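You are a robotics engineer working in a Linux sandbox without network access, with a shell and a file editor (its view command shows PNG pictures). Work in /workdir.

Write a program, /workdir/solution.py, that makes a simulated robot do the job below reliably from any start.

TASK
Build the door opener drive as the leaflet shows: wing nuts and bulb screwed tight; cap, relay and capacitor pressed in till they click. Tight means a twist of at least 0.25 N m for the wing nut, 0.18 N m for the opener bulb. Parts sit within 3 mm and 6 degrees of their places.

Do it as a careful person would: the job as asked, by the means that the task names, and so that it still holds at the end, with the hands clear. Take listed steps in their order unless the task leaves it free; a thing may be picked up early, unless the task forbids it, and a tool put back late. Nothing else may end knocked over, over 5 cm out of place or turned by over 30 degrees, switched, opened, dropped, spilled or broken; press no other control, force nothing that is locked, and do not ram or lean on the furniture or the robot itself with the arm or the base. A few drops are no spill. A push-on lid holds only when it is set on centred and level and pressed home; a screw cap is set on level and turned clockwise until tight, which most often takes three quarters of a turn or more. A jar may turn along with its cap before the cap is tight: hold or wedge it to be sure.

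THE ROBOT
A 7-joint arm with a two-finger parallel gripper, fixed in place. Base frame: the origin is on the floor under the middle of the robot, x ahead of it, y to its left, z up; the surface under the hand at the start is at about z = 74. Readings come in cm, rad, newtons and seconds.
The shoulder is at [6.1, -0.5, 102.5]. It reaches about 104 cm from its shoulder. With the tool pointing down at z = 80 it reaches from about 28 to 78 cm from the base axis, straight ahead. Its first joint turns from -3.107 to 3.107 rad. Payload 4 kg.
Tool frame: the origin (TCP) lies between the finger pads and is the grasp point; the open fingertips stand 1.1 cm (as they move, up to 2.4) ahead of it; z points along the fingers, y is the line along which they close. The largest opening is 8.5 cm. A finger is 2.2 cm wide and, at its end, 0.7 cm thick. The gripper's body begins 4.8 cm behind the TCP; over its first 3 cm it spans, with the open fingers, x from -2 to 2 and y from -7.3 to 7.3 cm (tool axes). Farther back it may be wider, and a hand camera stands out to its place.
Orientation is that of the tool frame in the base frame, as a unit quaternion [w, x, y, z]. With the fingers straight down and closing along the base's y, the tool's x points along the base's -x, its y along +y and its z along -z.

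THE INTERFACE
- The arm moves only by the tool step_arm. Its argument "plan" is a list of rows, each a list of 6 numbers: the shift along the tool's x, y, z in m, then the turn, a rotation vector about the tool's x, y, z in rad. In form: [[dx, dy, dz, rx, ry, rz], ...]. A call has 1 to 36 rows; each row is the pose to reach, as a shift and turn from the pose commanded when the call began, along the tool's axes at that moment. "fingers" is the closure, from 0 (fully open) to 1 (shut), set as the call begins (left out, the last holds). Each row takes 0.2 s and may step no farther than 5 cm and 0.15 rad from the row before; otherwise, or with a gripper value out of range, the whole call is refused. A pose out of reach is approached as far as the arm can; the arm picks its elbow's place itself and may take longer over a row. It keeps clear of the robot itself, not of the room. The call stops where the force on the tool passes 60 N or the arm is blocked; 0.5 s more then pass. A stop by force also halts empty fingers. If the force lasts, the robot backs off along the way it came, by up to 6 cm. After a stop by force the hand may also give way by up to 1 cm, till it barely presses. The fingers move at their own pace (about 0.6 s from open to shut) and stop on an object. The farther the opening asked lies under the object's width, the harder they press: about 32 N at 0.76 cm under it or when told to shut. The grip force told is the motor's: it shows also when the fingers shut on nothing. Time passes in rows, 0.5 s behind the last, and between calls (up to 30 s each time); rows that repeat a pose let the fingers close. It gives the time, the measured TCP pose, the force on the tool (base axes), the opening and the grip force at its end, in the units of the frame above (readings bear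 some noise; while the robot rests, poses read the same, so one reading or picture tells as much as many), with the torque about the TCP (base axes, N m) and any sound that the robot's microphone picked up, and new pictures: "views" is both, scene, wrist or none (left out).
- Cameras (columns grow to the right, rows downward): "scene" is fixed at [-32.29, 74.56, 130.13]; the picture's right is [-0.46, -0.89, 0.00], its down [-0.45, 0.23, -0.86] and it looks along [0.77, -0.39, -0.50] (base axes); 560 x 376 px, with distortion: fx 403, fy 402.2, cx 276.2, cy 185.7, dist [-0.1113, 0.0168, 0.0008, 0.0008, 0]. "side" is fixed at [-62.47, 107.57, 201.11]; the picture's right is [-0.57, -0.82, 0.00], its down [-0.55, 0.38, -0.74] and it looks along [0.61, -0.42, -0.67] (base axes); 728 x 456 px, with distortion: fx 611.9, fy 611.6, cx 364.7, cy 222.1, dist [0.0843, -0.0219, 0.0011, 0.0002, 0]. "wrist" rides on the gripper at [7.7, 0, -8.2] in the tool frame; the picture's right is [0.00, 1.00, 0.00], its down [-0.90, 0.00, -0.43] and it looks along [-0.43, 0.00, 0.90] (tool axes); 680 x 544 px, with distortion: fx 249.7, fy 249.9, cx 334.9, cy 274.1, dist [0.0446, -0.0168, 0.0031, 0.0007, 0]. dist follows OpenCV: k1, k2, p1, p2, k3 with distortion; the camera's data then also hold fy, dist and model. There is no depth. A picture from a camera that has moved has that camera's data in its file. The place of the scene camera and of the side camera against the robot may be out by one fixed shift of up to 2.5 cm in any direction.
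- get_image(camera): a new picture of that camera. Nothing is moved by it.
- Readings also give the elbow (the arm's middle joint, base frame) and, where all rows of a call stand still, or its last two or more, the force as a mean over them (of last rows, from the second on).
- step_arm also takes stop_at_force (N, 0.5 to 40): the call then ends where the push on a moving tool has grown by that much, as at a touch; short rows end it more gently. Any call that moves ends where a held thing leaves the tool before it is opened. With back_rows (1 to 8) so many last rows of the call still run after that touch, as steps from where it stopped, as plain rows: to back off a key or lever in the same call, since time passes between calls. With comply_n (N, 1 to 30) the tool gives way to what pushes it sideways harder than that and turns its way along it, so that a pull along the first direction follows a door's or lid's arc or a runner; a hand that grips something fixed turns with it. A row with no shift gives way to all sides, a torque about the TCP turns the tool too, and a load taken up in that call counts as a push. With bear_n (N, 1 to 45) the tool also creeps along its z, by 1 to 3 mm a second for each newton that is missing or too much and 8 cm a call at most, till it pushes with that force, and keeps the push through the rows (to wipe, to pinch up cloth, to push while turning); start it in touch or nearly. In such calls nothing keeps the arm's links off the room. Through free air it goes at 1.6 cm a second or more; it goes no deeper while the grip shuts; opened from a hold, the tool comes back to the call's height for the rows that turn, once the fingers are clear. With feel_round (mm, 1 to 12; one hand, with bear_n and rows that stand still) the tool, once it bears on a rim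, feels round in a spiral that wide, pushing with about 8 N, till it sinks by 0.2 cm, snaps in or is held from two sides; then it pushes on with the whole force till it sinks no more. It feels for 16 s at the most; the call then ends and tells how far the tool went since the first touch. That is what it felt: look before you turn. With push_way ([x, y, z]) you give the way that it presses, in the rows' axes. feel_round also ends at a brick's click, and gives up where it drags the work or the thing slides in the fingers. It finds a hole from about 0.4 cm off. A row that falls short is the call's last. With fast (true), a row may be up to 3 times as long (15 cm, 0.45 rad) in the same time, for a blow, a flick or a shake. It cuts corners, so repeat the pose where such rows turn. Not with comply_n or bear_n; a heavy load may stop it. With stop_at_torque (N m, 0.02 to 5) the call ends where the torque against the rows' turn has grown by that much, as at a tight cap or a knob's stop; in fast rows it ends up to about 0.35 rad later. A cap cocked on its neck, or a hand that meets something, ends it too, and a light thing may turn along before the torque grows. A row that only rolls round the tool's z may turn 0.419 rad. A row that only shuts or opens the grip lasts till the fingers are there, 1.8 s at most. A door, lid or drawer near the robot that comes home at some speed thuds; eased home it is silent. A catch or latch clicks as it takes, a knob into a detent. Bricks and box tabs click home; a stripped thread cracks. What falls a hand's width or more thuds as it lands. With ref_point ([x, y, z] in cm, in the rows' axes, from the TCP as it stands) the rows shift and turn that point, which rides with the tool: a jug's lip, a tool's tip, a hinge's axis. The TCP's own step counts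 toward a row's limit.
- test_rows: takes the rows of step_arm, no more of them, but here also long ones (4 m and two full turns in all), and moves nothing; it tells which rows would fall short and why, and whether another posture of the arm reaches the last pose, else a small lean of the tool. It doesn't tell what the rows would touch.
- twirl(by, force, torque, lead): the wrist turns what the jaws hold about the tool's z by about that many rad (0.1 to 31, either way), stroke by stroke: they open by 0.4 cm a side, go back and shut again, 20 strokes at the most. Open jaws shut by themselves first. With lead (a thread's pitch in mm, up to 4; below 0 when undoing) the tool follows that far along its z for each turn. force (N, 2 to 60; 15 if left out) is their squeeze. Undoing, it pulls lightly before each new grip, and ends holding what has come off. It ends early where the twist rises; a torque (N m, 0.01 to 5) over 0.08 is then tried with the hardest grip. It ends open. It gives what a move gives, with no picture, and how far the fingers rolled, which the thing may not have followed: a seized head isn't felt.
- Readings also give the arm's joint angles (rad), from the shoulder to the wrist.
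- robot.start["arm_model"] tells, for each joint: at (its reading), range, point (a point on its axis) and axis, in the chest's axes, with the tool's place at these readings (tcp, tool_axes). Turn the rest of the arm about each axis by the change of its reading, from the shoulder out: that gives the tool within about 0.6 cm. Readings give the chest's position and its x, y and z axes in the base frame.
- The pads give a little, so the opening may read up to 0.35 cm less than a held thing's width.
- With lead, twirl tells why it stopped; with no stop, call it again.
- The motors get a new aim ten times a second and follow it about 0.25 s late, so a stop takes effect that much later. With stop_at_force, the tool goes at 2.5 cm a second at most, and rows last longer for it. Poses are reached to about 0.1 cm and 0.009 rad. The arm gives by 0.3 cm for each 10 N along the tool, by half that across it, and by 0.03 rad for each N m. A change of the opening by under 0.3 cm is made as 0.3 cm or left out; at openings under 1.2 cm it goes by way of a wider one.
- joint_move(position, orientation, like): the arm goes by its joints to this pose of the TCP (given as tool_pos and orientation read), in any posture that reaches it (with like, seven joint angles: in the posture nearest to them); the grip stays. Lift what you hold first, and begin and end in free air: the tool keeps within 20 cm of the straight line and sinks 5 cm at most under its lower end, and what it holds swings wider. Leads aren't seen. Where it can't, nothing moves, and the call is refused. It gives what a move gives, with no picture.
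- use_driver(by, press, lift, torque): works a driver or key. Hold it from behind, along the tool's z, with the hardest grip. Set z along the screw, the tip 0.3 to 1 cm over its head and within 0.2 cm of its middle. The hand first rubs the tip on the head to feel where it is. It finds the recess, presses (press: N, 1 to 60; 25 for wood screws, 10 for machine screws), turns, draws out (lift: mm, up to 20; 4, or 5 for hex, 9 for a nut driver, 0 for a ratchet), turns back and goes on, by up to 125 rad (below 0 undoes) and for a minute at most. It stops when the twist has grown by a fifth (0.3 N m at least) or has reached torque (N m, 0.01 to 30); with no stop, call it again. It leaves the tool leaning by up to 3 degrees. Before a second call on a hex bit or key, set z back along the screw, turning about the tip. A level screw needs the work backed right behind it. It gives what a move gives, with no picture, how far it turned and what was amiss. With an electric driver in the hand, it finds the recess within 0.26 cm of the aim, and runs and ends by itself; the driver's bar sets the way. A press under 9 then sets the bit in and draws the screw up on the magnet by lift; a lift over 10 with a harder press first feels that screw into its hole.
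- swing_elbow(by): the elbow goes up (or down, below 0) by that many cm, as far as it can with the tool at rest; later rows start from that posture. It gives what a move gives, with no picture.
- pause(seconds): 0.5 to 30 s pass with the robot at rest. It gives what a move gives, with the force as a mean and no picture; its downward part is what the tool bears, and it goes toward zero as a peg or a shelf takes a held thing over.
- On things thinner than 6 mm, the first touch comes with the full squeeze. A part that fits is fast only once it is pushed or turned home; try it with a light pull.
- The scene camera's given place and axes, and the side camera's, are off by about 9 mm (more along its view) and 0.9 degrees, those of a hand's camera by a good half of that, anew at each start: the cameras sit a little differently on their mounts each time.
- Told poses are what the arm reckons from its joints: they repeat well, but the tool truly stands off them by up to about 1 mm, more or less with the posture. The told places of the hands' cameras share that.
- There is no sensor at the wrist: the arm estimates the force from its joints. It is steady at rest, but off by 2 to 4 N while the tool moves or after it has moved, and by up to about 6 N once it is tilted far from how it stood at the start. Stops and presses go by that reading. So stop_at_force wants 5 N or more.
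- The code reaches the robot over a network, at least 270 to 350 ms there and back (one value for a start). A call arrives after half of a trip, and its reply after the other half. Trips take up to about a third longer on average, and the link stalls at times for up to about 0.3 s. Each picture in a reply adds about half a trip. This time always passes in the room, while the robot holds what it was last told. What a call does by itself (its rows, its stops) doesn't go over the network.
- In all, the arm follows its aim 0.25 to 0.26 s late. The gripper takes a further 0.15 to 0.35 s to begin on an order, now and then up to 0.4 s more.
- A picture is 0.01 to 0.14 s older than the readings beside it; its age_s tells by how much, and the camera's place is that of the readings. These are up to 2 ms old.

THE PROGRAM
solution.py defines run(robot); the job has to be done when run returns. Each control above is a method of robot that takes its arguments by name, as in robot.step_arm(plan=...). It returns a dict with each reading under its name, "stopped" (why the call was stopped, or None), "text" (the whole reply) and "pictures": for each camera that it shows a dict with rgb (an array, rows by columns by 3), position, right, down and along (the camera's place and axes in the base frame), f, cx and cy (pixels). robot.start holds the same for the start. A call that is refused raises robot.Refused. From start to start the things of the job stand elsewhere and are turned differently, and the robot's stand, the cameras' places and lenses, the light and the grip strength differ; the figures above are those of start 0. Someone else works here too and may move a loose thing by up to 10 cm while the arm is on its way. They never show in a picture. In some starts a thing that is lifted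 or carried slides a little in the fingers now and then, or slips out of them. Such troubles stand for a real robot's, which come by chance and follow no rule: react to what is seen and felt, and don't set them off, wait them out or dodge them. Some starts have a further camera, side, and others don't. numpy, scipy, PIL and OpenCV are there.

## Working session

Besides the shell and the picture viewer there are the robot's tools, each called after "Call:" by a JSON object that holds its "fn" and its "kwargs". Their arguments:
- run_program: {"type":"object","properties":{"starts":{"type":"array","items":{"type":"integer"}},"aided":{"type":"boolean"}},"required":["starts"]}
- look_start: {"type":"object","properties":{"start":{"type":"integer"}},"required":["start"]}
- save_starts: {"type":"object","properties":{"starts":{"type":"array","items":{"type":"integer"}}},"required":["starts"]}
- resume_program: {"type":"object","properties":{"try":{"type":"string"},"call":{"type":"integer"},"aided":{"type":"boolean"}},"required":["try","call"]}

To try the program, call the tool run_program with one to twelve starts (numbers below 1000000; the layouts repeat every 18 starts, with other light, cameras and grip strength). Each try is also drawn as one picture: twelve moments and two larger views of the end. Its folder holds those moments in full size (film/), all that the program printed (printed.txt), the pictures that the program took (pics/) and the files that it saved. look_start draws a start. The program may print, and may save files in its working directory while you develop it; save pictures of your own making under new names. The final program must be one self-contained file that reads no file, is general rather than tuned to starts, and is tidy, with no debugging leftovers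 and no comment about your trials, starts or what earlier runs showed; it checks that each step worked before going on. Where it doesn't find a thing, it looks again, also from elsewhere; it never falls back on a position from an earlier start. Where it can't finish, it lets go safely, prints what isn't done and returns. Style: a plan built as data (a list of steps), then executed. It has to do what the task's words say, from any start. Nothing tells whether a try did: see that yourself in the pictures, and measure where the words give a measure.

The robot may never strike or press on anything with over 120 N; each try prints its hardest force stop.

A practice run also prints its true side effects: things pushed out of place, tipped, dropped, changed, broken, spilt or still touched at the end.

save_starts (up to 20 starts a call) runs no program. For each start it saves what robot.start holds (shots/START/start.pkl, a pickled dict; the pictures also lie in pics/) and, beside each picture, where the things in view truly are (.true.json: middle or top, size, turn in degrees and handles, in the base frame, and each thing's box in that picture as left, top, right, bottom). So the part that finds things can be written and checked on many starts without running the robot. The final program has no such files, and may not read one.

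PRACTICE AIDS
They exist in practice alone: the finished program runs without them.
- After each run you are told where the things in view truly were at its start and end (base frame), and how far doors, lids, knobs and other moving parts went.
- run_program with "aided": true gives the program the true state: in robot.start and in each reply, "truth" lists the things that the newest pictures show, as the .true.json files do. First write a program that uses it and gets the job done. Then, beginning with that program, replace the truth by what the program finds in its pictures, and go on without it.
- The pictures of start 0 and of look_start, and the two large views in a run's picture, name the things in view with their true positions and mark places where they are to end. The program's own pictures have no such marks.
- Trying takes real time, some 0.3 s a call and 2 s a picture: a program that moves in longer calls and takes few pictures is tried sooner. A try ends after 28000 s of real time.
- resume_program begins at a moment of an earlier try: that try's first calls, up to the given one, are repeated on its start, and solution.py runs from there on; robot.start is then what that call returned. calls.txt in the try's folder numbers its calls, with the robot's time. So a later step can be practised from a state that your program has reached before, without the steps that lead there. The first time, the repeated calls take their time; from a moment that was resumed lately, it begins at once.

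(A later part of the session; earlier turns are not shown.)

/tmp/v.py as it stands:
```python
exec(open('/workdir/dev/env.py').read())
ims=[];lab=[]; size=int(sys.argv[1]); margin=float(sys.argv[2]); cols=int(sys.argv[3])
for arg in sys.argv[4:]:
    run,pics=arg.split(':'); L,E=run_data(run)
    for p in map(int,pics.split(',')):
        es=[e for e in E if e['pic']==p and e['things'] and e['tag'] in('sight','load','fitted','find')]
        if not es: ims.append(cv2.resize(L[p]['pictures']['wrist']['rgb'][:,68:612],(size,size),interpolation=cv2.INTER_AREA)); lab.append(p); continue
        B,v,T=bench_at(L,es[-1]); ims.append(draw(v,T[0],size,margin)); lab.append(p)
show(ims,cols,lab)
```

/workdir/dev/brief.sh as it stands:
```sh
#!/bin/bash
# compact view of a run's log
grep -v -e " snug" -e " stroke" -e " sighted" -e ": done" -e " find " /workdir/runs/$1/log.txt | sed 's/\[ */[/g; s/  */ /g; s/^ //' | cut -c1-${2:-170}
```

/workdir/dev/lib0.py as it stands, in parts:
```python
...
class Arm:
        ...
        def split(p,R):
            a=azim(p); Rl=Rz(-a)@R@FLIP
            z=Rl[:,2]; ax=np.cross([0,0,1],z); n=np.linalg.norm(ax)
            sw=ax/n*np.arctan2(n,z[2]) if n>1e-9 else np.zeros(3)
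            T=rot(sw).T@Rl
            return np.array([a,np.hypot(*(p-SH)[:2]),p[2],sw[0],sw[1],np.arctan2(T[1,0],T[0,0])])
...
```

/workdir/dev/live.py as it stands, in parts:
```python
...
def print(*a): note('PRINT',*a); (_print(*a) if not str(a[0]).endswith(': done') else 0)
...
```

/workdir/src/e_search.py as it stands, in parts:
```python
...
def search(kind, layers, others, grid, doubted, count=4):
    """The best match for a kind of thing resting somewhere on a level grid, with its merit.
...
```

```bash
cd /workdir; cat > dev/drops.py <<'EOF'
import sys,glob,re
for f in [g for a in sys.argv[1:] for g in sorted(glob.glob(f'/workdir/runs/{a}*/log.txt'))]:
    cur=None
    for l in open(f):
        l=re.sub(r'\s+',' ',l.replace('[ ','[')).strip(); w=l.split()
        if len(w)<3: continue
        if w[2]=='step':
            if cur: print(*cur)
            cur=[f.split('/')[3][4:].replace('start','s'),w[-1]]; dropped=False
        if not cur: continue
        if w[2]=='DROP': dropped=True; cur.append('DROP')
        if w[2]=='PRINT': cur.append('!'+{'no longer':'gone','no way':'nograsp','cannot be f':'lost','closed':'width','slipped':'slip','met':'met'}.get(next((k for k in('no longer','no way','cannot be f','closed','slipped','met') if k in l),''),'?'))
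        if dropped and w[2] in('find','sight'):
            m=re.search(r'tilt([\d.]+).*err\[([^\]]*)\] t(\d+)',l); p=re.search(r'pic(\d+)',l)
            e=m and max(abs(float(x)) for x in m[2].split())
            cur.append(f"{w[2][0]}{w[4]}"+(f"({float(m[1]):.0f}/{m[3]} e{e:.1f})" if m and(e>0.3 or abs(float(m[1])-int(m[3]))>4 or int(m[3])>4) else '')+(f"p{p[1]}" if p and (float(w[4])<.55 or (e or 0)>.3) else ''))
        if w[2] in('RECOVERED','FAILED'): cur.append(w[2][:3]+('' if 'False' not in l else '(unseen)'))
    if cur: print(*cur)
EOF
python dev/drops.py 033 | cut -c1-260
```

```text
s0 bearing !width DROP s0.14(0/71 e5.4)p18 !gone f0.73(72/71 e0.2) s0.73(72/71 e0.2) s0.70(72/71 e0.2) s0.86 REC
s0 shaft DROP s0.34(1/77 e6.3)p26 !gone f0.49(90/77 e1.4) f0.50(90/77 e0.9) f0.50(90/77 e0.9) !lost f0.49(90/77 e9.3) f0.44(90/77 e1.4) f0.45(90/77 e0.9) !lost f0.51(90/77 e7.6) s0.47(90/77 e7.7)p63 !gone FAI
s0 gear DROP f0.87 s0.85 REC
s0 spacer DROP f0.77 s0.82 REC
s0 bridge DROP f0.85 s0.88 REC
s0 nut DROP f0.59(108/121 e0.2) s0.67(108/121 e0.2) !nograsp s0.66(108/121 e0.2) !nograsp s0.66(108/121 e0.1) !nograsp s0.67(108/121 e0.2) !nograsp FAI
s0 nut DROP f0.82 s0.82 REC
s0 sprocket !width !lost !lost !lost FAI
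s0 cap DROP f0.69(90/90 e0.0) s0.76(90/90 e0.1) s0.77(90/90 e0.1) s0.78 REC
s0 board DROP f0.81(84/85 e0.8) s0.81(84/85 e0.8)p156 !nograsp s0.81(84/85 e0.8)p157 !nograsp s0.81(84/85 e0.8)p158 !nograsp s0.82(84/85 e0.8)p159 !nograsp FAI
s0 capacitor DROP f0 f0.23(90/90 e75.1) f0.26(90/90 e77.5) !lost f0.20(90/90 e76.5) f0.22(90/90 e75.3) f0.25(90/90 e77.4) !lost f0.19(0/90 e76.9) f0.19(90/90 e77.2) f0.25(90/90 e77.5) !lost f0 f0.22(90/90 e75.4) f0.21(90/90 e76.7) !lost FAI
s0 relay DROP f0.24(0/90 e74.5) f0.36(0/90 e76.3) f0.33(0/90 e77.1) !lost f0.21(0/90 e74.5) f0.31(0/90 e76.5) f0.34(0/90 e76.7) !lost f0.21(0/90 e74.5) f0.33(0/90 e76.4) f0.31(0/90 e76.9) !lost f0.26(0/90 e74.1) f0.34(0/90 e76.5) f0.32(0/90 e76.7) !lost FAI
s1 bearing DROP f0.59(72/90 e0.4) s0.61(72/90 e0.3)p17 s0.49(72/90 e0.2)p18 !gone f0.54(72/90 e0.3) s0.58(72/90 e0.3) s0.48(72/90 e0.1)p22 !gone f0.48(72/90 e0.2) f0.49(72/90 e0.2) f0.49(72/90 e0.2) s0.88 REC
s1 shaft DROP f0.74(90/90 e24.4) s0.39(90/90 e24.3)p45 !gone f0.39(90/90 e13.4) f0.65(90/90 e0.2) s0.64(90/90 e0.4)p54 !nograsp s0.64(90/90 e0.3)p55 !nograsp s0.60(90/90 e0.4)p56 !nograsp FAI
s1 gear DROP f0.56(180/180 e0.3) s0.43(180/180 e0.5)p60 !gone f0.49(180/180 e0.3) f0.49(180/180 e0.3) f0.51(180/180 e0.1) s0.45(180/180 e0.2)p78 !gone f0.41(180/180 e0.3) f0.42(180/180 e0.3) f0.43(180/180 e0.1) !lost f0.42(180/180 e0.3) f0.42(180/180 e0.4) f0.
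s1 spacer !width DROP s0.09(0/180 e2.7)p117 !gone f0.73(0/180 e0.1) s0.74(0/180 e0.1) REC
s1 bridge DROP f0.82(1/13 e0.1) s0.78(3/13 e0.1) REC FAI
s1 nut DROP f0.66(108/121 e0.1) s0.68(108/121 e0.1) !nograsp s0.83 REC
s1 nut DROP f0.63(0/180 e0.1) s0.63(0/180 e0.4)p136 !width s0.64(0/180 e0.5)p137 !width s0.65(0/180 e0.5)p138 !width s0.64(0/180 e0.6)p139 !width FAI
s1 sprocket DROP f0.61 s0.56 REC
s1 cap DROP f0.77(90/90 e0.1) s0.78(90/90 e0.1) s0.73(90/90 e0.1) s0.76(90/90 e0.1) s0.75(90/90 e0.2) s0.84 REC
s1 board DROP f0.85(103/102 e0.1) s0.85(103/102 e0.1) s0.82(102/102 e0.1) s0.90(96/95 e0.1) s0.88(95/95 e0.1) REC FAI
s1 capacitor DROP f0.71(90/90 e0.1) s0.76(90/90 e0.1) s0.78(90/90 e0.1) s0.63 REC
s1 relay DROP f0.79(0/90 e0.1) s0.77(0/90 e0.1) !slip f0.79(0/90 e0.1) s0.74(0/90 e0.1) REC FAI
s2 bearing DROP f0.71(180/180 e0.1) s0.75(0/180 e0.1) s0.70(180/180 e0.1) s0.17(180/180 e0.1)p19 !gone f0.62(180/180 e0.0) s0.68(0/180 e0.1) s0.70(180/180 e0.1) s0.18(180/180 e0.0)p24 !gone f0.56(180/180 e0.0) s0.71(0/180 e0.1) s0.69(180/180 e0.1) s0.15(180/18
s2 shaft DROP f0.73(90/91 e0.1) s0.62(90/91 e0.1) !nograsp s0.66(90/91 e0.1) !nograsp s0.64(90/91 e0.1) !nograsp s0.65(90/91 e0.1) !nograsp FAI
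s2 gear DROP f0.83 s0.81 REC
s2 spacer !width DROP s0.11(0/90 e13.3)p65 !gone f0.50(90/90 e0.1) f0.54(90/90 e0.1) f0.54(90/90 e0.1) s0.50(90/90 e0.0)p83 !gone f0.44(90/90 e0.1) f0.48(90/90 e0.1) f0.48(90/90 e0.1) !lost f0.45(90/90 e0.0) f0.48(90/90 e0.1) f0.48(90/90 e0.0) !lost FAI
s2 bridge DROP f0.92 s0.89 REC
s2 nut DROP f0.59(108/121 e0.1) s0.66(108/121 e0.1) !nograsp s0.81 REC
s2 nut !nograsp !lost !lost !lost FAI
s2 sprocket DROP f0.47(180/180 e0.1) f0.49(180/180 e0.1) f0.46(180/180 e0.1) !lost f0.47(180/180 e0.1) f0.49(180/180 e0.1) f0.48(180/180 e0.1) !lost f0.48(180/180 e0.1) f0.49(180/180 e0.1) f0.47(180/180 e0.1) !lost f0.47(180/180 e0.1) f0.48(180/180 e0.1) f0.47
s2 cap DROP f0.68(90/89 e0.0) s0.70(90/89 e0.0) s0.69(90/89 e0.1) !met s0.74(90/89 e0.0) s0.73(90/89 e0.0) s0.70(90/89 e0.1) s0.79 REC
s2 board DROP f0.85(97/97 e0.1) s0.88(96/97 e0.1) s0.85(97/97 e0.1) !slip s0.55(5/95 e3.0)p266 s0.51(97/95 e1.2)p267 s0.52(90/95 e1.2)p268 s0.87(95/95 e0.1) !slip s0.48(2/95 e2.7)p270 !gone f0.84(95/95 e0.1) s0.86(94/95 e0.0) s0.80(95/95 e0.0) s0.90(94/95 e0.1
s2 capacitor DROP f0.54(90/111 e0.9) s0.52(90/111 e0.9)p281 s0.51(90/111 e0.9)p282 REC
s2 relay DROP f0.73 s0.83 REC
s3 bearing DROP f0.66(180/180 e0.1) s0.77(180/180 e0.1) !nograsp s0.85 REC
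s3 shaft DROP f0.70(90/100 e25.1) s0.39(90/100 e25.1)p23 !gone f0.40(90/100 e12.9) f0.58(90/100 e20.1) f0.56(90/100 e0.8) s0.59(90/100 e0.8)p41 !nograsp s0.61(90/100 e0.8)p42 !nograsp s0.61(90/100 e0.8)p43 !nograsp FAI
s3 gear DROP f0.84 s0.85 REC
s3 spacer DROP f0.68 s0.67 REC
s3 bridge DROP f0.84 s0.86 !slip f0.85 s0.85 REC FAI
s3 nut !width DROP s0.07(0/0 e3.9)p66 !gone f0.75 s0.79 REC
s3 nut DROP f0.68(108/121 e0.1) s0.70(108/121 e0.1) !nograsp s0.70(108/121 e0.1) !nograsp s0.69(108/121 e0.1) !nograsp s0.69(108/121 e0.1) !nograsp FAI
s3 sprocket DROP f0.60 s0.62 REC
s3 cap DROP f0.73(90/88 e0.1) s0.72(90/88 e0.0) s0.66(90/88 e0.0) s0.75(90/88 e0.1) s0.76(90/88 e0.1) s0.80 REC
s3 board DROP f0.90(95/95 e0.1) s0.90(95/95 e0.1) s0.86(95/95 e0.1) s0.91(94/95 e0.1) s0.54(95/95 e0.3)p99 s0.86(95/95 e0.1) s0.88(95/95 e0.1) s0.90(94/95 e0.1) s0.87(95/95 e0.1) REC FAI
s3 capacitor DROP f0.69(90/90 e0.0) s0.70(90/90 e0.0) s0.66(90/90 e0.1) s0.69(90/90 e0.0) s0.69(90/90 e0.0) REC
s3 relay DROP f0.66(0/74 e0.3) s0.66(0/74 e0.2) !width s0.66(0/78 e0.1) REC
s4 bearing DROP f0.70(72/71 e0.1) s0.75(72/71 e0.1) s0.76(72/71 e0.1) s0.85 REC
s4 shaft DROP s0.41(1/91 e11.2)p23 !gone f0.71(90/91 e0.1) s0.70(90/91 e0.1) !nograsp s0.71(90/91 e0.1) !nograsp s0.70(90/91 e0.1) !nograsp FAI
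s4 gear DROP f0.86 s0.84 !slip f0.85 s0.87 REC
s4 spacer DROP f0.78(0/180 e0.2) s0.75(0/180 e0.1) REC
s4 bridge DROP f0.79(0/19 e0.5) s0.75(1/19 e0.9)p45 !nograsp !nograsp !nograsp !nograsp FAI
s4 nut DROP f0.23(0/0 e1.2) f0.46(0/0 e36.4) f0.37(108/0 e23.3) s0.81 REC
s4 nut !slip DROP f0.78 s0.83 REC
s4 sprocket DROP f0.45(180/36 e0.9) f0.47(0/36 e0.9) f0.48(0/36 e0.9) !lost f0.44(128/36 e0.7) f0.47(0/36 e0.9) f0.47(0/36 e0.9) !lost f0.45(180/36 e0.9) f0.47(0/36 e0.9) f0.49(0/36 e0.9) !lost f0.45(128/36 e0.7) f0.48(0/36 e0.9) f0.48(0/36 e0.9) !lost FAI
s4 cap DROP f0.22(90/0 e69.9) f0.21(90/0 e69.9) f0.26(90/0 e69.9) !lost f0.22(90/0 e69.9) f0.23(90/0 e69.9) f0.27(90/0 e69.9) !lost f0.21(90/0 e69.9) f0.26(90/0 e69.9) f0.31(90/0 e69.9) !lost f0.21(90/0 e69.9) f0.25(90/0 e69.9) f0.32(90/0 e69.9) !lost FAI
s4 board DROP f0.91(95/95 e0.1) s0.92(95/95 e0.1) s0.90(94/95 e0.0) s0.92(96/95 e0.1) s0.89(96/95 e0.1) s0.90(96/95 e0.1) s0.87(95/95 e0.1) REC FAI
s4 capacitor DROP f0.73(90/90 e0.1) s0.77(90/90 e0.1) s0.70(90/90 e0.1) REC
s4 relay DROP f0.77(0/90 e0.1) s0.74(0/90 e0.1) !slip f0.82(0/180 e0.1) s0.89(0/180 e0.1) REC
s5 bearing !width DROP s0.33(72/180 e0.6)p18 !gone f0.73(180/180 e0.2) s0.77(0/180 e0.2) s0.67(180/180 e0.1) !nograsp s0.76(180/180 e0.2) !nograsp s0.77(0/180 e0.1) s0.70(180/180 e0.1) !nograsp FAI
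s5 shaft DROP f0.68(90/91 e0.3) s0.69(90/91 e0.3)p29 !nograsp s0.71(90/91 e0.2) !nograsp s0.70(90/91 e0.2) !nograsp s0.69(90/91 e0.2) !nograsp FAI
s5 gear DROP f0.87 s0.82 REC
s5 spacer DROP f0.69 s0.72 REC
s5 bridge DROP f0.86 s0.86 REC
s5 nut DROP f0.45(0/121 e9.6) f0.46(0/121 e15.7) f0.39(0/121 e11.1) s0.84 REC
s5 nut DROP f0.60(108/121 e0.2) s0.70(108/121 e0.2) !nograsp f0.39(0/121 e6.2) f0.48(0/121 e15.9) f0.39(0/121 e11.1) s0.71(108/121 e0.2) !nograsp f0.39(0/121 e10.0) f0.46(0/121 e15.6) f0.40(0/121 e11.1) s0.71(108/121 e0.2) !nograsp f0.38(0/121 e10.0) f0.45(0/1
s5 sprocket DROP f0.53(0/0 e0.3) s0.55 REC
s5 cap DROP f0.72 s0.81 REC
s5 board DROP f0.91(96/95 e0.2) s0.92(96/95 e0.2) s0.90(95/95 e0.2) s0.93(95/95 e0.2) s0.89(95/95 e0.1) REC FAI
s5 capacitor DROP f0.74(90/90 e0.2) s0.78(90/90 e0.2) s0.72(90/90 e0.1) REC
s5 relay DROP f0.79(0/90 e0.3) s0.80(0/90 e0.3) s0.84(0/90 e0.1) REC
```

```bash
cd /workdir; cat > dev/tipped.py <<'EOF'
import sys,glob,re
kind=sys.argv[1]
for f in [g for a in sys.argv[2:] for g in sorted(glob.glob(f'/workdir/runs/{a}*/log.txt'))]:
    out=[]
    for l in open(f):
        m=re.search(r'sight %s ([\d.]+) .*tilt([\d.]+).* t(\d+) y(-?\d+).*pic(\d+)'%kind,l)
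        if m and int(m[3])>8: out.append(f'{m[5]}:t{m[3]}')
    if out: print(f.split('/')[3],*out)
EOF
for k in nut bearing gear spacer sprocket relay shaft bridge; do echo $k; python dev/tipped.py $k 033; done
```

```text
nut
033_start0 82:t121 83:t121 84:t121 85:t121
033_start1 130:t121 136:t180 137:t180 138:t180 139:t180
033_start2 126:t121 129:t121
033_start3 74:t121 75:t121 76:t121 77:t121
033_start5 71:t121 89:t121 107:t121 125:t121
bearing
033_start0 18:t71 21:t71 22:t71
033_start1 17:t90 18:t90 21:t90 22:t90
033_start2 17:t180 18:t180 19:t180 22:t180 23:t180 24:t180 27:t180 28:t180 29:t180
033_start3 17:t180
033_start4 17:t71 18:t71
033_start5 18:t180 21:t180 22:t180 23:t180 24:t180 25:t180
gear
033_start1 60:t180 78:t180
spacer
033_start1 117:t180 120:t180
033_start2 65:t90 83:t90
033_start4 40:t180
sprocket
relay
033_start1 174:t90 177:t90
033_start3 117:t74 118:t78
033_start4 233:t90 236:t180
033_start5 155:t90 156:t90
shaft
033_start0 26:t77 63:t77
033_start1 45:t90 54:t90 55:t90 56:t90
033_start2 52:t91 53:t91 54:t91 55:t91
033_start3 23:t100 41:t100 42:t100 43:t100
033_start4 23:t91 26:t91 27:t91 28:t91
033_start5 29:t91 30:t91 31:t91 32:t91
bridge
033_start1 125:t13
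033_start4 45:t19
```

```bash
cd /workdir; python /tmp/v.py 200 1.5 6 033_start0:82,21 033_start1:130,136,137,17,18,60,125,174 033_start2:126,17,18,19,83,52,53 033_start3:74,117,42 033_start4:233,236,45 033_start5:71
```

```text
(no output)
```

View /workdir/pics/a.png

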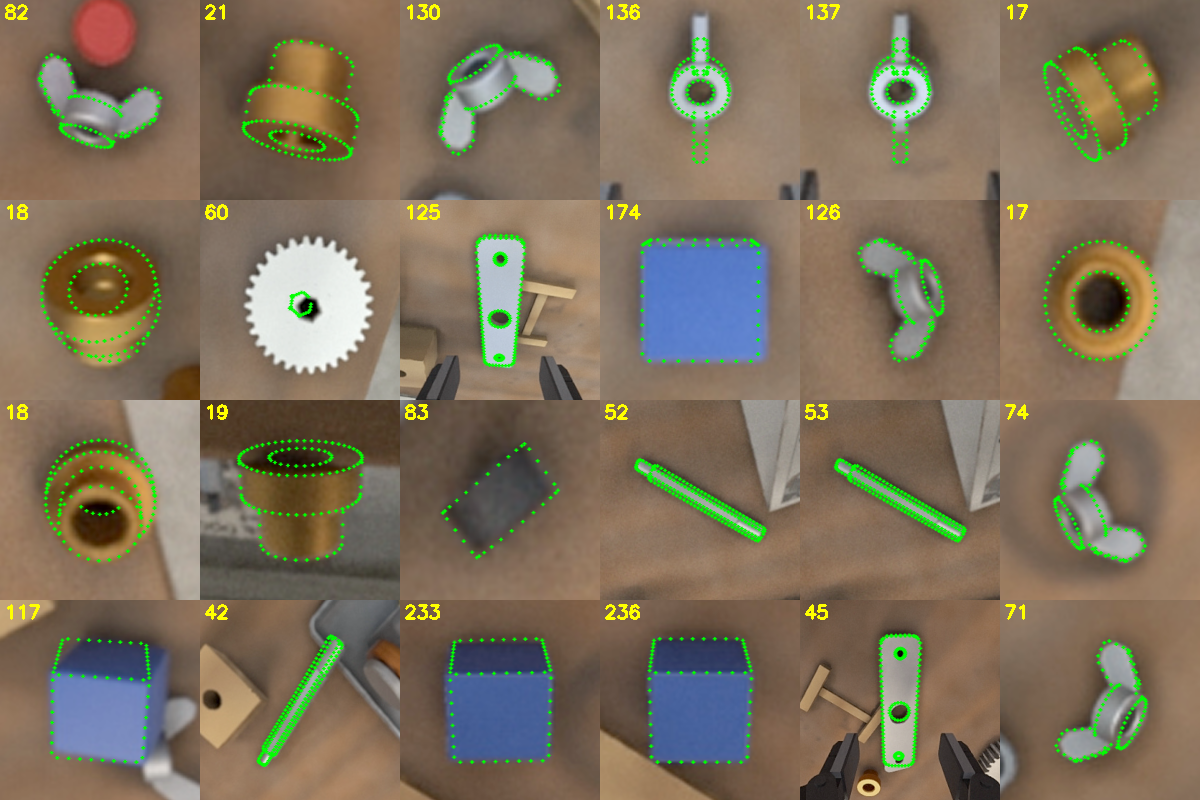

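```bash
cd /workdir; dev/brief.sh 033_start2 150 | awk '/step board/{p=1} /step capacitor/{p=0} p' | head -40; dev/brief.sh 033_start0 150 | awk '/step sprocket/{p=1} /step cap/{p=0} p' | head; python /tmp/v.py 240 1.6 5 033_start1:45 033_start3:23 033_start0:156,63 033_start2:266,267,270,281 033_start5:24 033_start3:99
```

```text
921 2189 step board
923 2192 sight board 0.77 <[36.73 -54.65 75.74] tilt61.9 yaw-143 err[0.03 -0.05 -0.06] t62 y-143.0> pic260
927 2201 sight board 0.79 <[36.69 -54.65 75.74] tilt61.9 yaw-143 err[-0.01 -0.05 -0.06] t62 y-143.0> pic261
927 2201 carry w6.05 47>15 c4.3 open8.1/8.1 seat=True
931 2209 width 5.99 6.05 0.21
933 2213 DROP <[40.63 -50.88 87.41] tilt74.6 yaw-120 err[3.93 3.72 11.61] t62 y-143.0>
934 2215 >> heard: thud
943 2233 sight board 0.88 <[48.62 -48.43 74.85] tilt96.5 yaw-22 err[0.12 -0.03 -0.05] t97 y-22.0> pic264
947 2245 sight board 0.85 <[48.59 -48.44 74.85] tilt96.7 yaw-22 err[0.09 -0.04 -0.05] t97 y-22.0> pic265
947 2245 carry w6.97 8>7 c1.5 open8.5/8.5 seat=False
951 2254 >> stopped in row 1: the held thing left the tool; the commanded pose is now the measured one
951 2254 PRINT board: the part has slipped out of the fingers
951 2254 setback 0
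956 2262 sight board 0.55 <[49.33 -48.73 77.77] tilt4.6 yaw-22 err[-0.67 -3.03 2.97] t95 y-22.0> pic266
960 2279 sight board 0.51 <[50.7 -46.88 74.38] tilt96.9 yaw-112 err[0.7 -1.18 -0.42] t95 y-22.0> pic267
963 2284 sight board 0.52 <[50.59 -46.9 74.44] tilt90.2 yaw-112 err[0.59 -1.2 -0.36] t95 y-22.0> pic268
967 2295 sight board 0.87 <[50.05 -45.69 74.81] tilt94.9 yaw-22 err[0.05 0.01 0.01] t95 y-22.0> pic269
967 2295 carry w6.97 5>6 c1.6 open8.5/8.5 seat=False
971 2305 >> stopped in row 1: the held thing left the tool; the commanded pose is now the measured one
971 2305 PRINT board: the part has slipped out of the fingers
971 2305 setback 1
975 2312 sight board 0.48 <[50.26 -45.03 77.52] tilt2.5 yaw151 err[-1.74 -2.13 2.72] t95 y-28.0> pic270
975 2312 PRINT board: the board is no longer where it was
975 2312 setback 2
982 2324 sight board 0.86 <[52.03 -42.9 74.77] tilt94.0 yaw-28 err[0.03 -0. -0.03] t95 y-28.0> pic273
986 2339 sight board 0.80 <[52.04 -42.88 74.77] tilt94.6 yaw-28 err[0.04 0.02 -0.03] t95 y-28.0> pic274
986 2339 carry w6.97 18>18 c2.7 open8.5/8.5 seat=False
990 2348 width 6.99 6.97 0.04
999 2374 sight board 0.90 <[50.17 -0.13 74.84] tilt94.4 yaw-134 err[0.07 -0.03 0.04] t95 y-134.0> pic275
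1003 2387 sight board 0.87 <[50.13 -0.16 74.7 ] tilt95.4 yaw-134 err[0.03 -0.06 -0.1 ] t95 y-134.0> pic276
1003 2387 carry w6.05 80>15 c8.2 open8.1/8.1 seat=True
1006 2392 PRINT board: the fingers met something on their way
1006 2392 setback 3
1008 2396 FAILED board the board has failed 4 times
402 881 step sprocket
406 889 sight sprocket 0.54 <[86.06 23.77 74.78] tilt180.0 yaw13 err[0.06 -0.03 -0.02] t0 y173.0> pic91
410 901 sight sprocket 0.57 <[85.92 23.82 74.78] tilt180.0 yaw13 err[-0.08 0.02 -0.02] t0 y173.0> pic92
410 901 carry w4.0 37>15 c2.8 open6.0/6.0 seat=False
414 911 width 2.32 4.00 0.35
414 911 PRINT sprocket: the fingers closed to 2.32 cm instead of 4.00 cm
414 911 setback 0
465 1026 PRINT sprocket: the sprocket cannot be found
465 1026 setback 1
515 1140 PRINT sprocket: the sprocket cannot be found
```

View /workdir/pics/a.png

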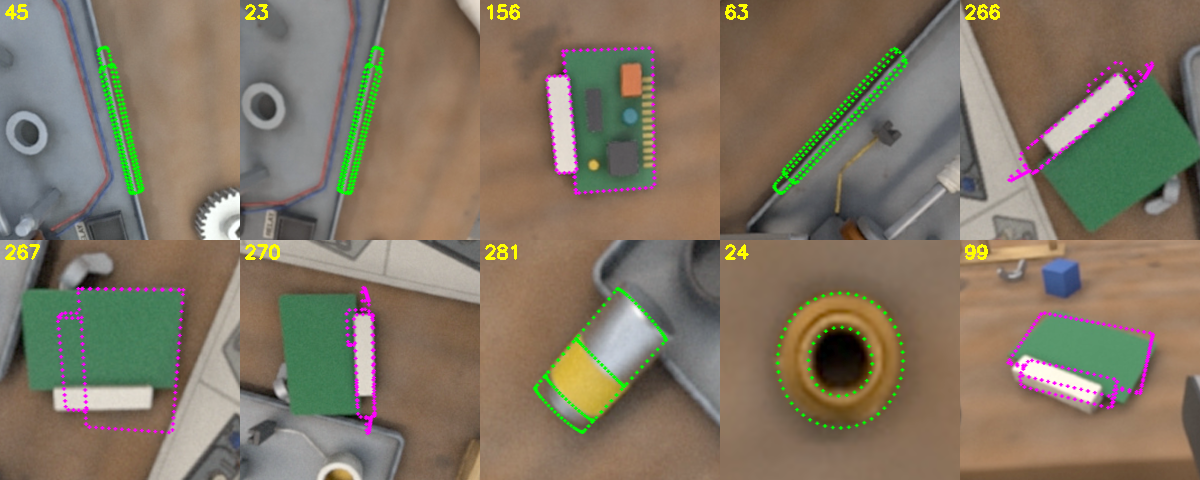

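```bash
cd /workdir; sed -n '947,952p;967,972p;986,991p;1003,1007p' runs/033_start2/trace.txt | cut -c1-230; grep "find" runs/033_start*/log.txt | awk '$1~/:$/ && $2<45' | grep -i "sprocket\|spacer\|nut" | sed 's/\[ */[/g; s/  */ /g' | cut -c6-130; grep "find sprocket" runs/033_start0/log.txt | sed 's/\[ */[/g; s/  */ /g'| cut -c1-130; python /tmp/v.py 240 1.6 5 033_start0:91,92 033_start2:265,269,276
```

```text
947 step_arm 1 {} [0.0, -0.0, 0.0, -0.0, 0.0, 0.0] -> [48.58, -49.07, 83.02] F[1.9, 0.6, 0.3] w8.53 q[-0.88, 1.1, 0.06, 0.73, -0.13, 1.42, -2.6] 
948 step_arm 1 {'fingers': 0.0} [0.0, -0.0, 0.0, -0.0, 0.0, 0.0] -> [48.58, -49.07, 83.02] F[1.9, 0.6, 0.3] w8.53 q[-0.88, 1.1, 0.06, 0.73, -0.13, 1.42, -2.6] 
949 step_arm 1 {} [-0.1, 0.0, 0.0, -0.1, 1.1, -0.1] -> [48.72, -49.07, 83.04] F[-0.8, -0.8, 0.8] w8.53 q[-0.88, 1.11, 0.06, 0.69, -0.13, 1.45, -2.61] 
950 step_arm 14 {'stop_at_force': 10} [-0.1, -0.5, 6.5, 0.4, 0.2, -0.1] -> [48.6, -48.65, 76.44] F[0.0, -0.8, 1.9] w8.53 q[-0.88, 1.18, 0.03, 0.77, -0.1, 1.31, -2.61] 
951 step_arm 1 {'fingers': 1.0} [0.0, 0.0, 0.0, -0.0, 0.0, -0.0] -> [48.78, -48.72, 77.29] F[-1.0, 1.1, 10.1] w1.49 q[-0.88, 1.17, 0.03, 0.76, -0.11, 1.33, -2.61] stopped in row 1: the held thing left the tool; the commanded pose 
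952 step_arm 1 {'fingers': 0.65} [0.0, -0.0, 0.0, -0.0, 0.0, 0.0] -> [48.8, -48.73, 77.31] F[0.6, -0.1, -1.0] w3.05 q[-0.88, 1.17, 0.03, 0.76, -0.11, 1.32, -2.61] 
967 step_arm 1 {} [0.0, 0.0, 0.0, -0.0, -0.0, 0.0] -> [46.99, -46.35, 83.22] F[0.3, -0.1, 0.5] w8.13 q[-0.91, 0.98, 0.01, 0.98, -0.15, 1.26, 0.58] 
968 step_arm 1 {'fingers': 0.0} [-0.0, 0.0, 0.0, 0.0, -0.0, -0.0] -> [46.99, -46.35, 83.22] F[0.3, -0.1, 0.5] w8.53 q[-0.91, 0.98, 0.01, 0.98, -0.15, 1.26, 0.58] 
969 step_arm 1 {} [2.1, -1.3, 0.5, -7.0, 3.4, 1.2] -> [49.45, -45.88, 83.08] F[-1.0, -0.7, 0.7] w8.53 q[-0.84, 0.96, 0.04, 1.03, -0.13, 1.15, 0.52] 
970 step_arm 14 {'stop_at_force': 10} [-0.1, 0.3, 6.6, 0.6, -0.6, 0.1] -> [49.61, -45.66, 76.45] F[-1.9, -1.3, 1.2] w8.53 q[-0.85, 1.05, 0.03, 1.07, -0.14, 1.04, 0.53] 
971 step_arm 1 {'fingers': 1.0} [-0.0, 0.0, 0.0, 0.0, -0.0, -0.0] -> [49.86, -46.12, 77.44] F[0.1, -2.4, 0.7] w3.08 q[-0.85, 1.04, 0.03, 1.04, -0.14, 1.06, 0.53] stopped in row 1: the held thing left the tool; the commanded pose i
972 step_arm 1 {'fingers': 0.5} [-0.0, 0.0, 0.0, 0.0, -0.0, 0.0] -> [49.84, -46.03, 77.43] F[0.1, 1.0, 1.0] w4.29 q[-0.85, 1.04, 0.03, 1.05, -0.14, 1.06, 0.53] 
986 step_arm 1 {} [0.0, -0.0, 0.0, 0.0, 0.0, 0.0] -> [50.95, -42.69, 82.89] F[-1.8, -0.3, -0.6] w8.48 q[-0.82, 0.77, 0.04, 1.5, -0.34, 0.62, -2.56] 
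987 step_arm 1 {'fingers': 0.0} [0.0, -0.0, 0.0, 0.0, 0.0, 0.0] -> [50.95, -42.69, 82.89] F[-1.8, -0.4, -0.6] w8.48 q[-0.82, 0.77, 0.04, 1.5, -0.34, 0.62, -2.56] 
988 step_arm 1 {} [-0.1, -0.0, 0.0, -1.5, 1.4, 0.6] -> [51.06, -42.79, 82.92] F[1.1, -0.6, -1.2] w8.48 q[-0.83, 0.78, 0.04, 1.47, -0.34, 0.66, -2.56] 
989 step_arm 14 {'stop_at_force': 10} [1.0, -0.3, 6.4, 0.3, -0.2, 0.1] -> [51.98, -43.01, 76.52] F[-0.8, 0.6, 1.0] w8.48 q[-0.82, 0.9, 0.03, 1.48, -0.38, 0.53, -2.52] 
990 step_arm 1 {'fingers': 1.0} [0.0, 0.0, -0.0, -0.0, -0.0, 0.0] -> [51.94, -43.01, 76.5] F[-0.1, 0.9, 0.5] w6.99 q[-0.82, 0.9, 0.03, 1.48, -0.38, 0.53, -2.52] 
991 step_arm 5 {} [-1.8, 0.5, -5.7, -0.0, -0.0, 0.0] -> [51.91, -43.0, 82.47] F[-1.2, -0.8, -0.2] w6.99 q[-0.81, 0.8, 0.05, 1.45, -0.34, 0.65, -2.58] 
1003 step_arm 1 {} [-0.0, 0.0, 0.0, -0.0, -0.0, 0.0] -> [43.9, 5.73, 81.31] F[1.4, 1.2, -0.4] w8.13 q[1.02, 1.22, -0.02, 2.21, 1.42, 1.35, 2.76] 
1004 step_arm 1 {'fingers': 0.05} [-0.0, -0.0, -0.0, -0.0, -0.0, 0.0] -> [43.9, 5.72, 81.31] F[1.4, 1.1, -0.4] w8.13 q[1.02, 1.22, -0.02, 2.21, 1.42, 1.35, 2.76] 
1005 step_arm 1 {} [-0.2, 0.1, 0.0, -0.7, 2.0, -0.7] -> [43.82, 5.66, 81.07] F[0.1, 2.0, -0.5] w8.13 q[1.03, 1.24, -0.01, 2.19, 1.41, 1.36, 2.77] 
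1006 step_arm 13 {'stop_at_force': 10} [-4.2, 0.3, 4.9, 0.1, -0.4, 0.4] -> [46.11, 3.59, 77.68] F[1.3, 0.1, 1.9] w8.13 q[0.97, 1.34, 0.04, 2.14, 1.5, 1.34, 2.72] stopped in row 12: the force on the tool changed by as much as was a
1007 step_arm 1 {'fingers': 0.0} [0.0, 0.0, 0.0, 0.0, -0.0, 0.0] -> [46.02, 3.59, 77.7] F[1.5, 1.7, 4.4] w8.53 q[0.97, 1.33, 0.04, 2.15, 1.5, 1.34, 2.71] 
033_start0/log.txt: 37 78 find sprocket 0.65 <[85.83 23.88 74.78] tilt0.0 yaw94 err[-0.17 0.08 -0.02] t0 y173.0>
033_start0/log.txt: 37 78 find nut 0.79 <[61.93 6.14 74.97] tilt0.0 yaw177 err[-0.07 0.04 -0.03] t0 y-3.0>
033_start0/log.txt: 37 78 find nut 0.78 <[73.63 9.58 74.97] tilt0.0 yaw164 err[-0.17 0.08 -0.03] t0 y-16.0>
033_start0/log.txt: 37 78 find spacer 0.77 <[25.75 56.73 74.57] tilt0.0 yaw-2 err[-0.15 0.03 -0.03] t0 y-46.0>
033_start1/log.txt: 36 75 find sprocket 0.59 <[25.45 -34.46 74.78] tilt0.0 yaw76 err[-0.05 -0.06 -0.02] t0 y76.0>
033_start1/log.txt: 36 75 find nut 0.78 <[20.24 -54.98 74.97] tilt0.0 yaw67 err[-0.06 0.02 -0.03] t0 y-113.0>
033_start1/log.txt: 36 75 find nut 0.77 <[47.66 -56.8 74.97] tilt0.0 yaw57 err[-0.14 -0. -0.03] t0 y-123.0>
033_start1/log.txt: 36 75 find spacer 0.78 <[67.33 -7.11 74.57] tilt0.0 yaw-13 err[-0.07 -0.01 -0.03] t0 y91.0>
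033_start2/log.txt: 37 80 find sprocket 0.65 <[40.08 -73.4 74.78] tilt0.0 yaw39 err[0.08 0.1 -0.02] t0 y39.0>
033_start2/log.txt: 37 80 find nut 0.75 <[28.8 -26.68 74.97] tilt0.0 yaw18 err[0.1 0.02 -0.03] t0 y18.0>
033_start2/log.txt: 37 80 find nut 0.74 <[48.47 -46.9 74.97] tilt0.0 yaw43 err[0.07 0. -0.03] t0 y-137.0>
033_start2/log.txt: 37 80 find spacer 0.70 <[49.21 -4. 74.57] tilt0.0 yaw1 err[0.01 -0. -0.03] t0 y-37.0>
033_start3/log.txt: 37 90 find sprocket 0.58 <[63.43 -0.71 74.78] tilt0.0 yaw39 err[0.13 0.09 -0.02] t0 y-121.0>
033_start3/log.txt: 37 90 find nut 0.78 <[74.22 8.7 74.97] tilt0.0 yaw1 err[0.02 -0.1 -0.03] t0 y-179.0>
033_start3/log.txt: 37 90 find nut 0.71 <[61.86 13.02 74.97] tilt0.0 yaw37 err[0.06 -0.08 -0.03] t0 y38.0>
033_start3/log.txt: 37 90 find spacer 0.72 <[29.11 32.75 74.57] tilt0.0 yaw1 err[0.01 -0.05 -0.03] t0 y0.0>
033_start4/log.txt: 38 100 find sprocket 0.66 <[57.35 27.97 74.78] tilt0.0 yaw101 err[0.05 0.27 -0.02] t0 y-139.0>
033_start4/log.txt: 38 100 find nut 0.79 <[51.71 4.72 74.97] tilt0.0 yaw49 err[0.11 0.12 -0.03] t0 y49.0>
033_start4/log.txt: 38 100 find nut 0.76 <[59.46 19.62 74.97] tilt0.0 yaw137 err[0.06 0.12 -0.03] t0 y137.0>
033_start4/log.txt: 38 100 find spacer 0.80 <[45.65 58.74 74.57] tilt0.0 yaw6 err[0.05 0.14 -0.03] t0 y-84.0>
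033_start5/log.txt: 37 88 find sprocket 0.67 <[63.54 39.79 74.78] tilt0.0 yaw45 err[-0.36 -0.01 -0.02] t0 y45.0>
033_start5/log.txt: 37 88 find nut 0.77 <[48.48 9.41 74.97] tilt0.0 yaw138 err[-0.22 0.11 -0.03] t0 y137.0>
033_start5/log.txt: 37 88 find nut 0.69 <[37.49 18.55 74.97] tilt0.0 yaw130 err[-0.21 -0.05 -0.03] t0 y130.0>
033_start5/log.txt: 37 88 find spacer 0.79 <[12.99 62.96 74.57] tilt0.0 yaw8 err[-0.21 -0.24 -0.03] t0 y59.0>
 37 78 find sprocket 0.65 <[85.83 23.88 74.78] tilt0.0 yaw94 err[-0.17 0.08 -0.02] t0 y173.0>
 421 924 find sprocket 0.49 <[67.52 18.28 75.42] tilt128.0 yaw162 err[-18.68 -5.42 0.62] t0 y176.0>
 438 955 find sprocket 0.40 <[37.34 52.26 75.82] tilt128.0 yaw54 err[-48.86 28.56 1.02] t0 y176.0>
 465 1026 find sprocket 0.36 <[40.89 48.67 75.19] tilt0.0 yaw30 err[-45.31 24.97 0.39] t0 y176.0>
 471 1040 find sprocket 0.39 <[69.33 27.51 74.78] tilt0.0 yaw39 err[-16.87 3.81 -0.02] t0 y176.0>
 488 1070 find sprocket 0.41 <[37.59 52.13 75.82] tilt128.0 yaw68 err[-48.61 28.43 1.02] t0 y176.0>
 515 1140 find sprocket 0.37 <[69.26 27.58 74.78] tilt0.0 yaw39 err[-16.94 3.88 -0.02] t0 y176.0>
 521 1154 find sprocket 0.38 <[69.34 27.28 74.78] tilt0.0 yaw4 err[-16.86 3.58 -0.02] t0 y176.0>
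 538 1185 find sprocket 0.37 <[69.27 27.54 74.78] tilt0.0 yaw38 err[-16.93 3.84 -0.02] t0 y176.0>
 565 1256 find sprocket 0.37 <[69.27 27.54 74.78] tilt0.0 yaw38 err[-16.93 3.84 -0.02] t0 y176.0>
```

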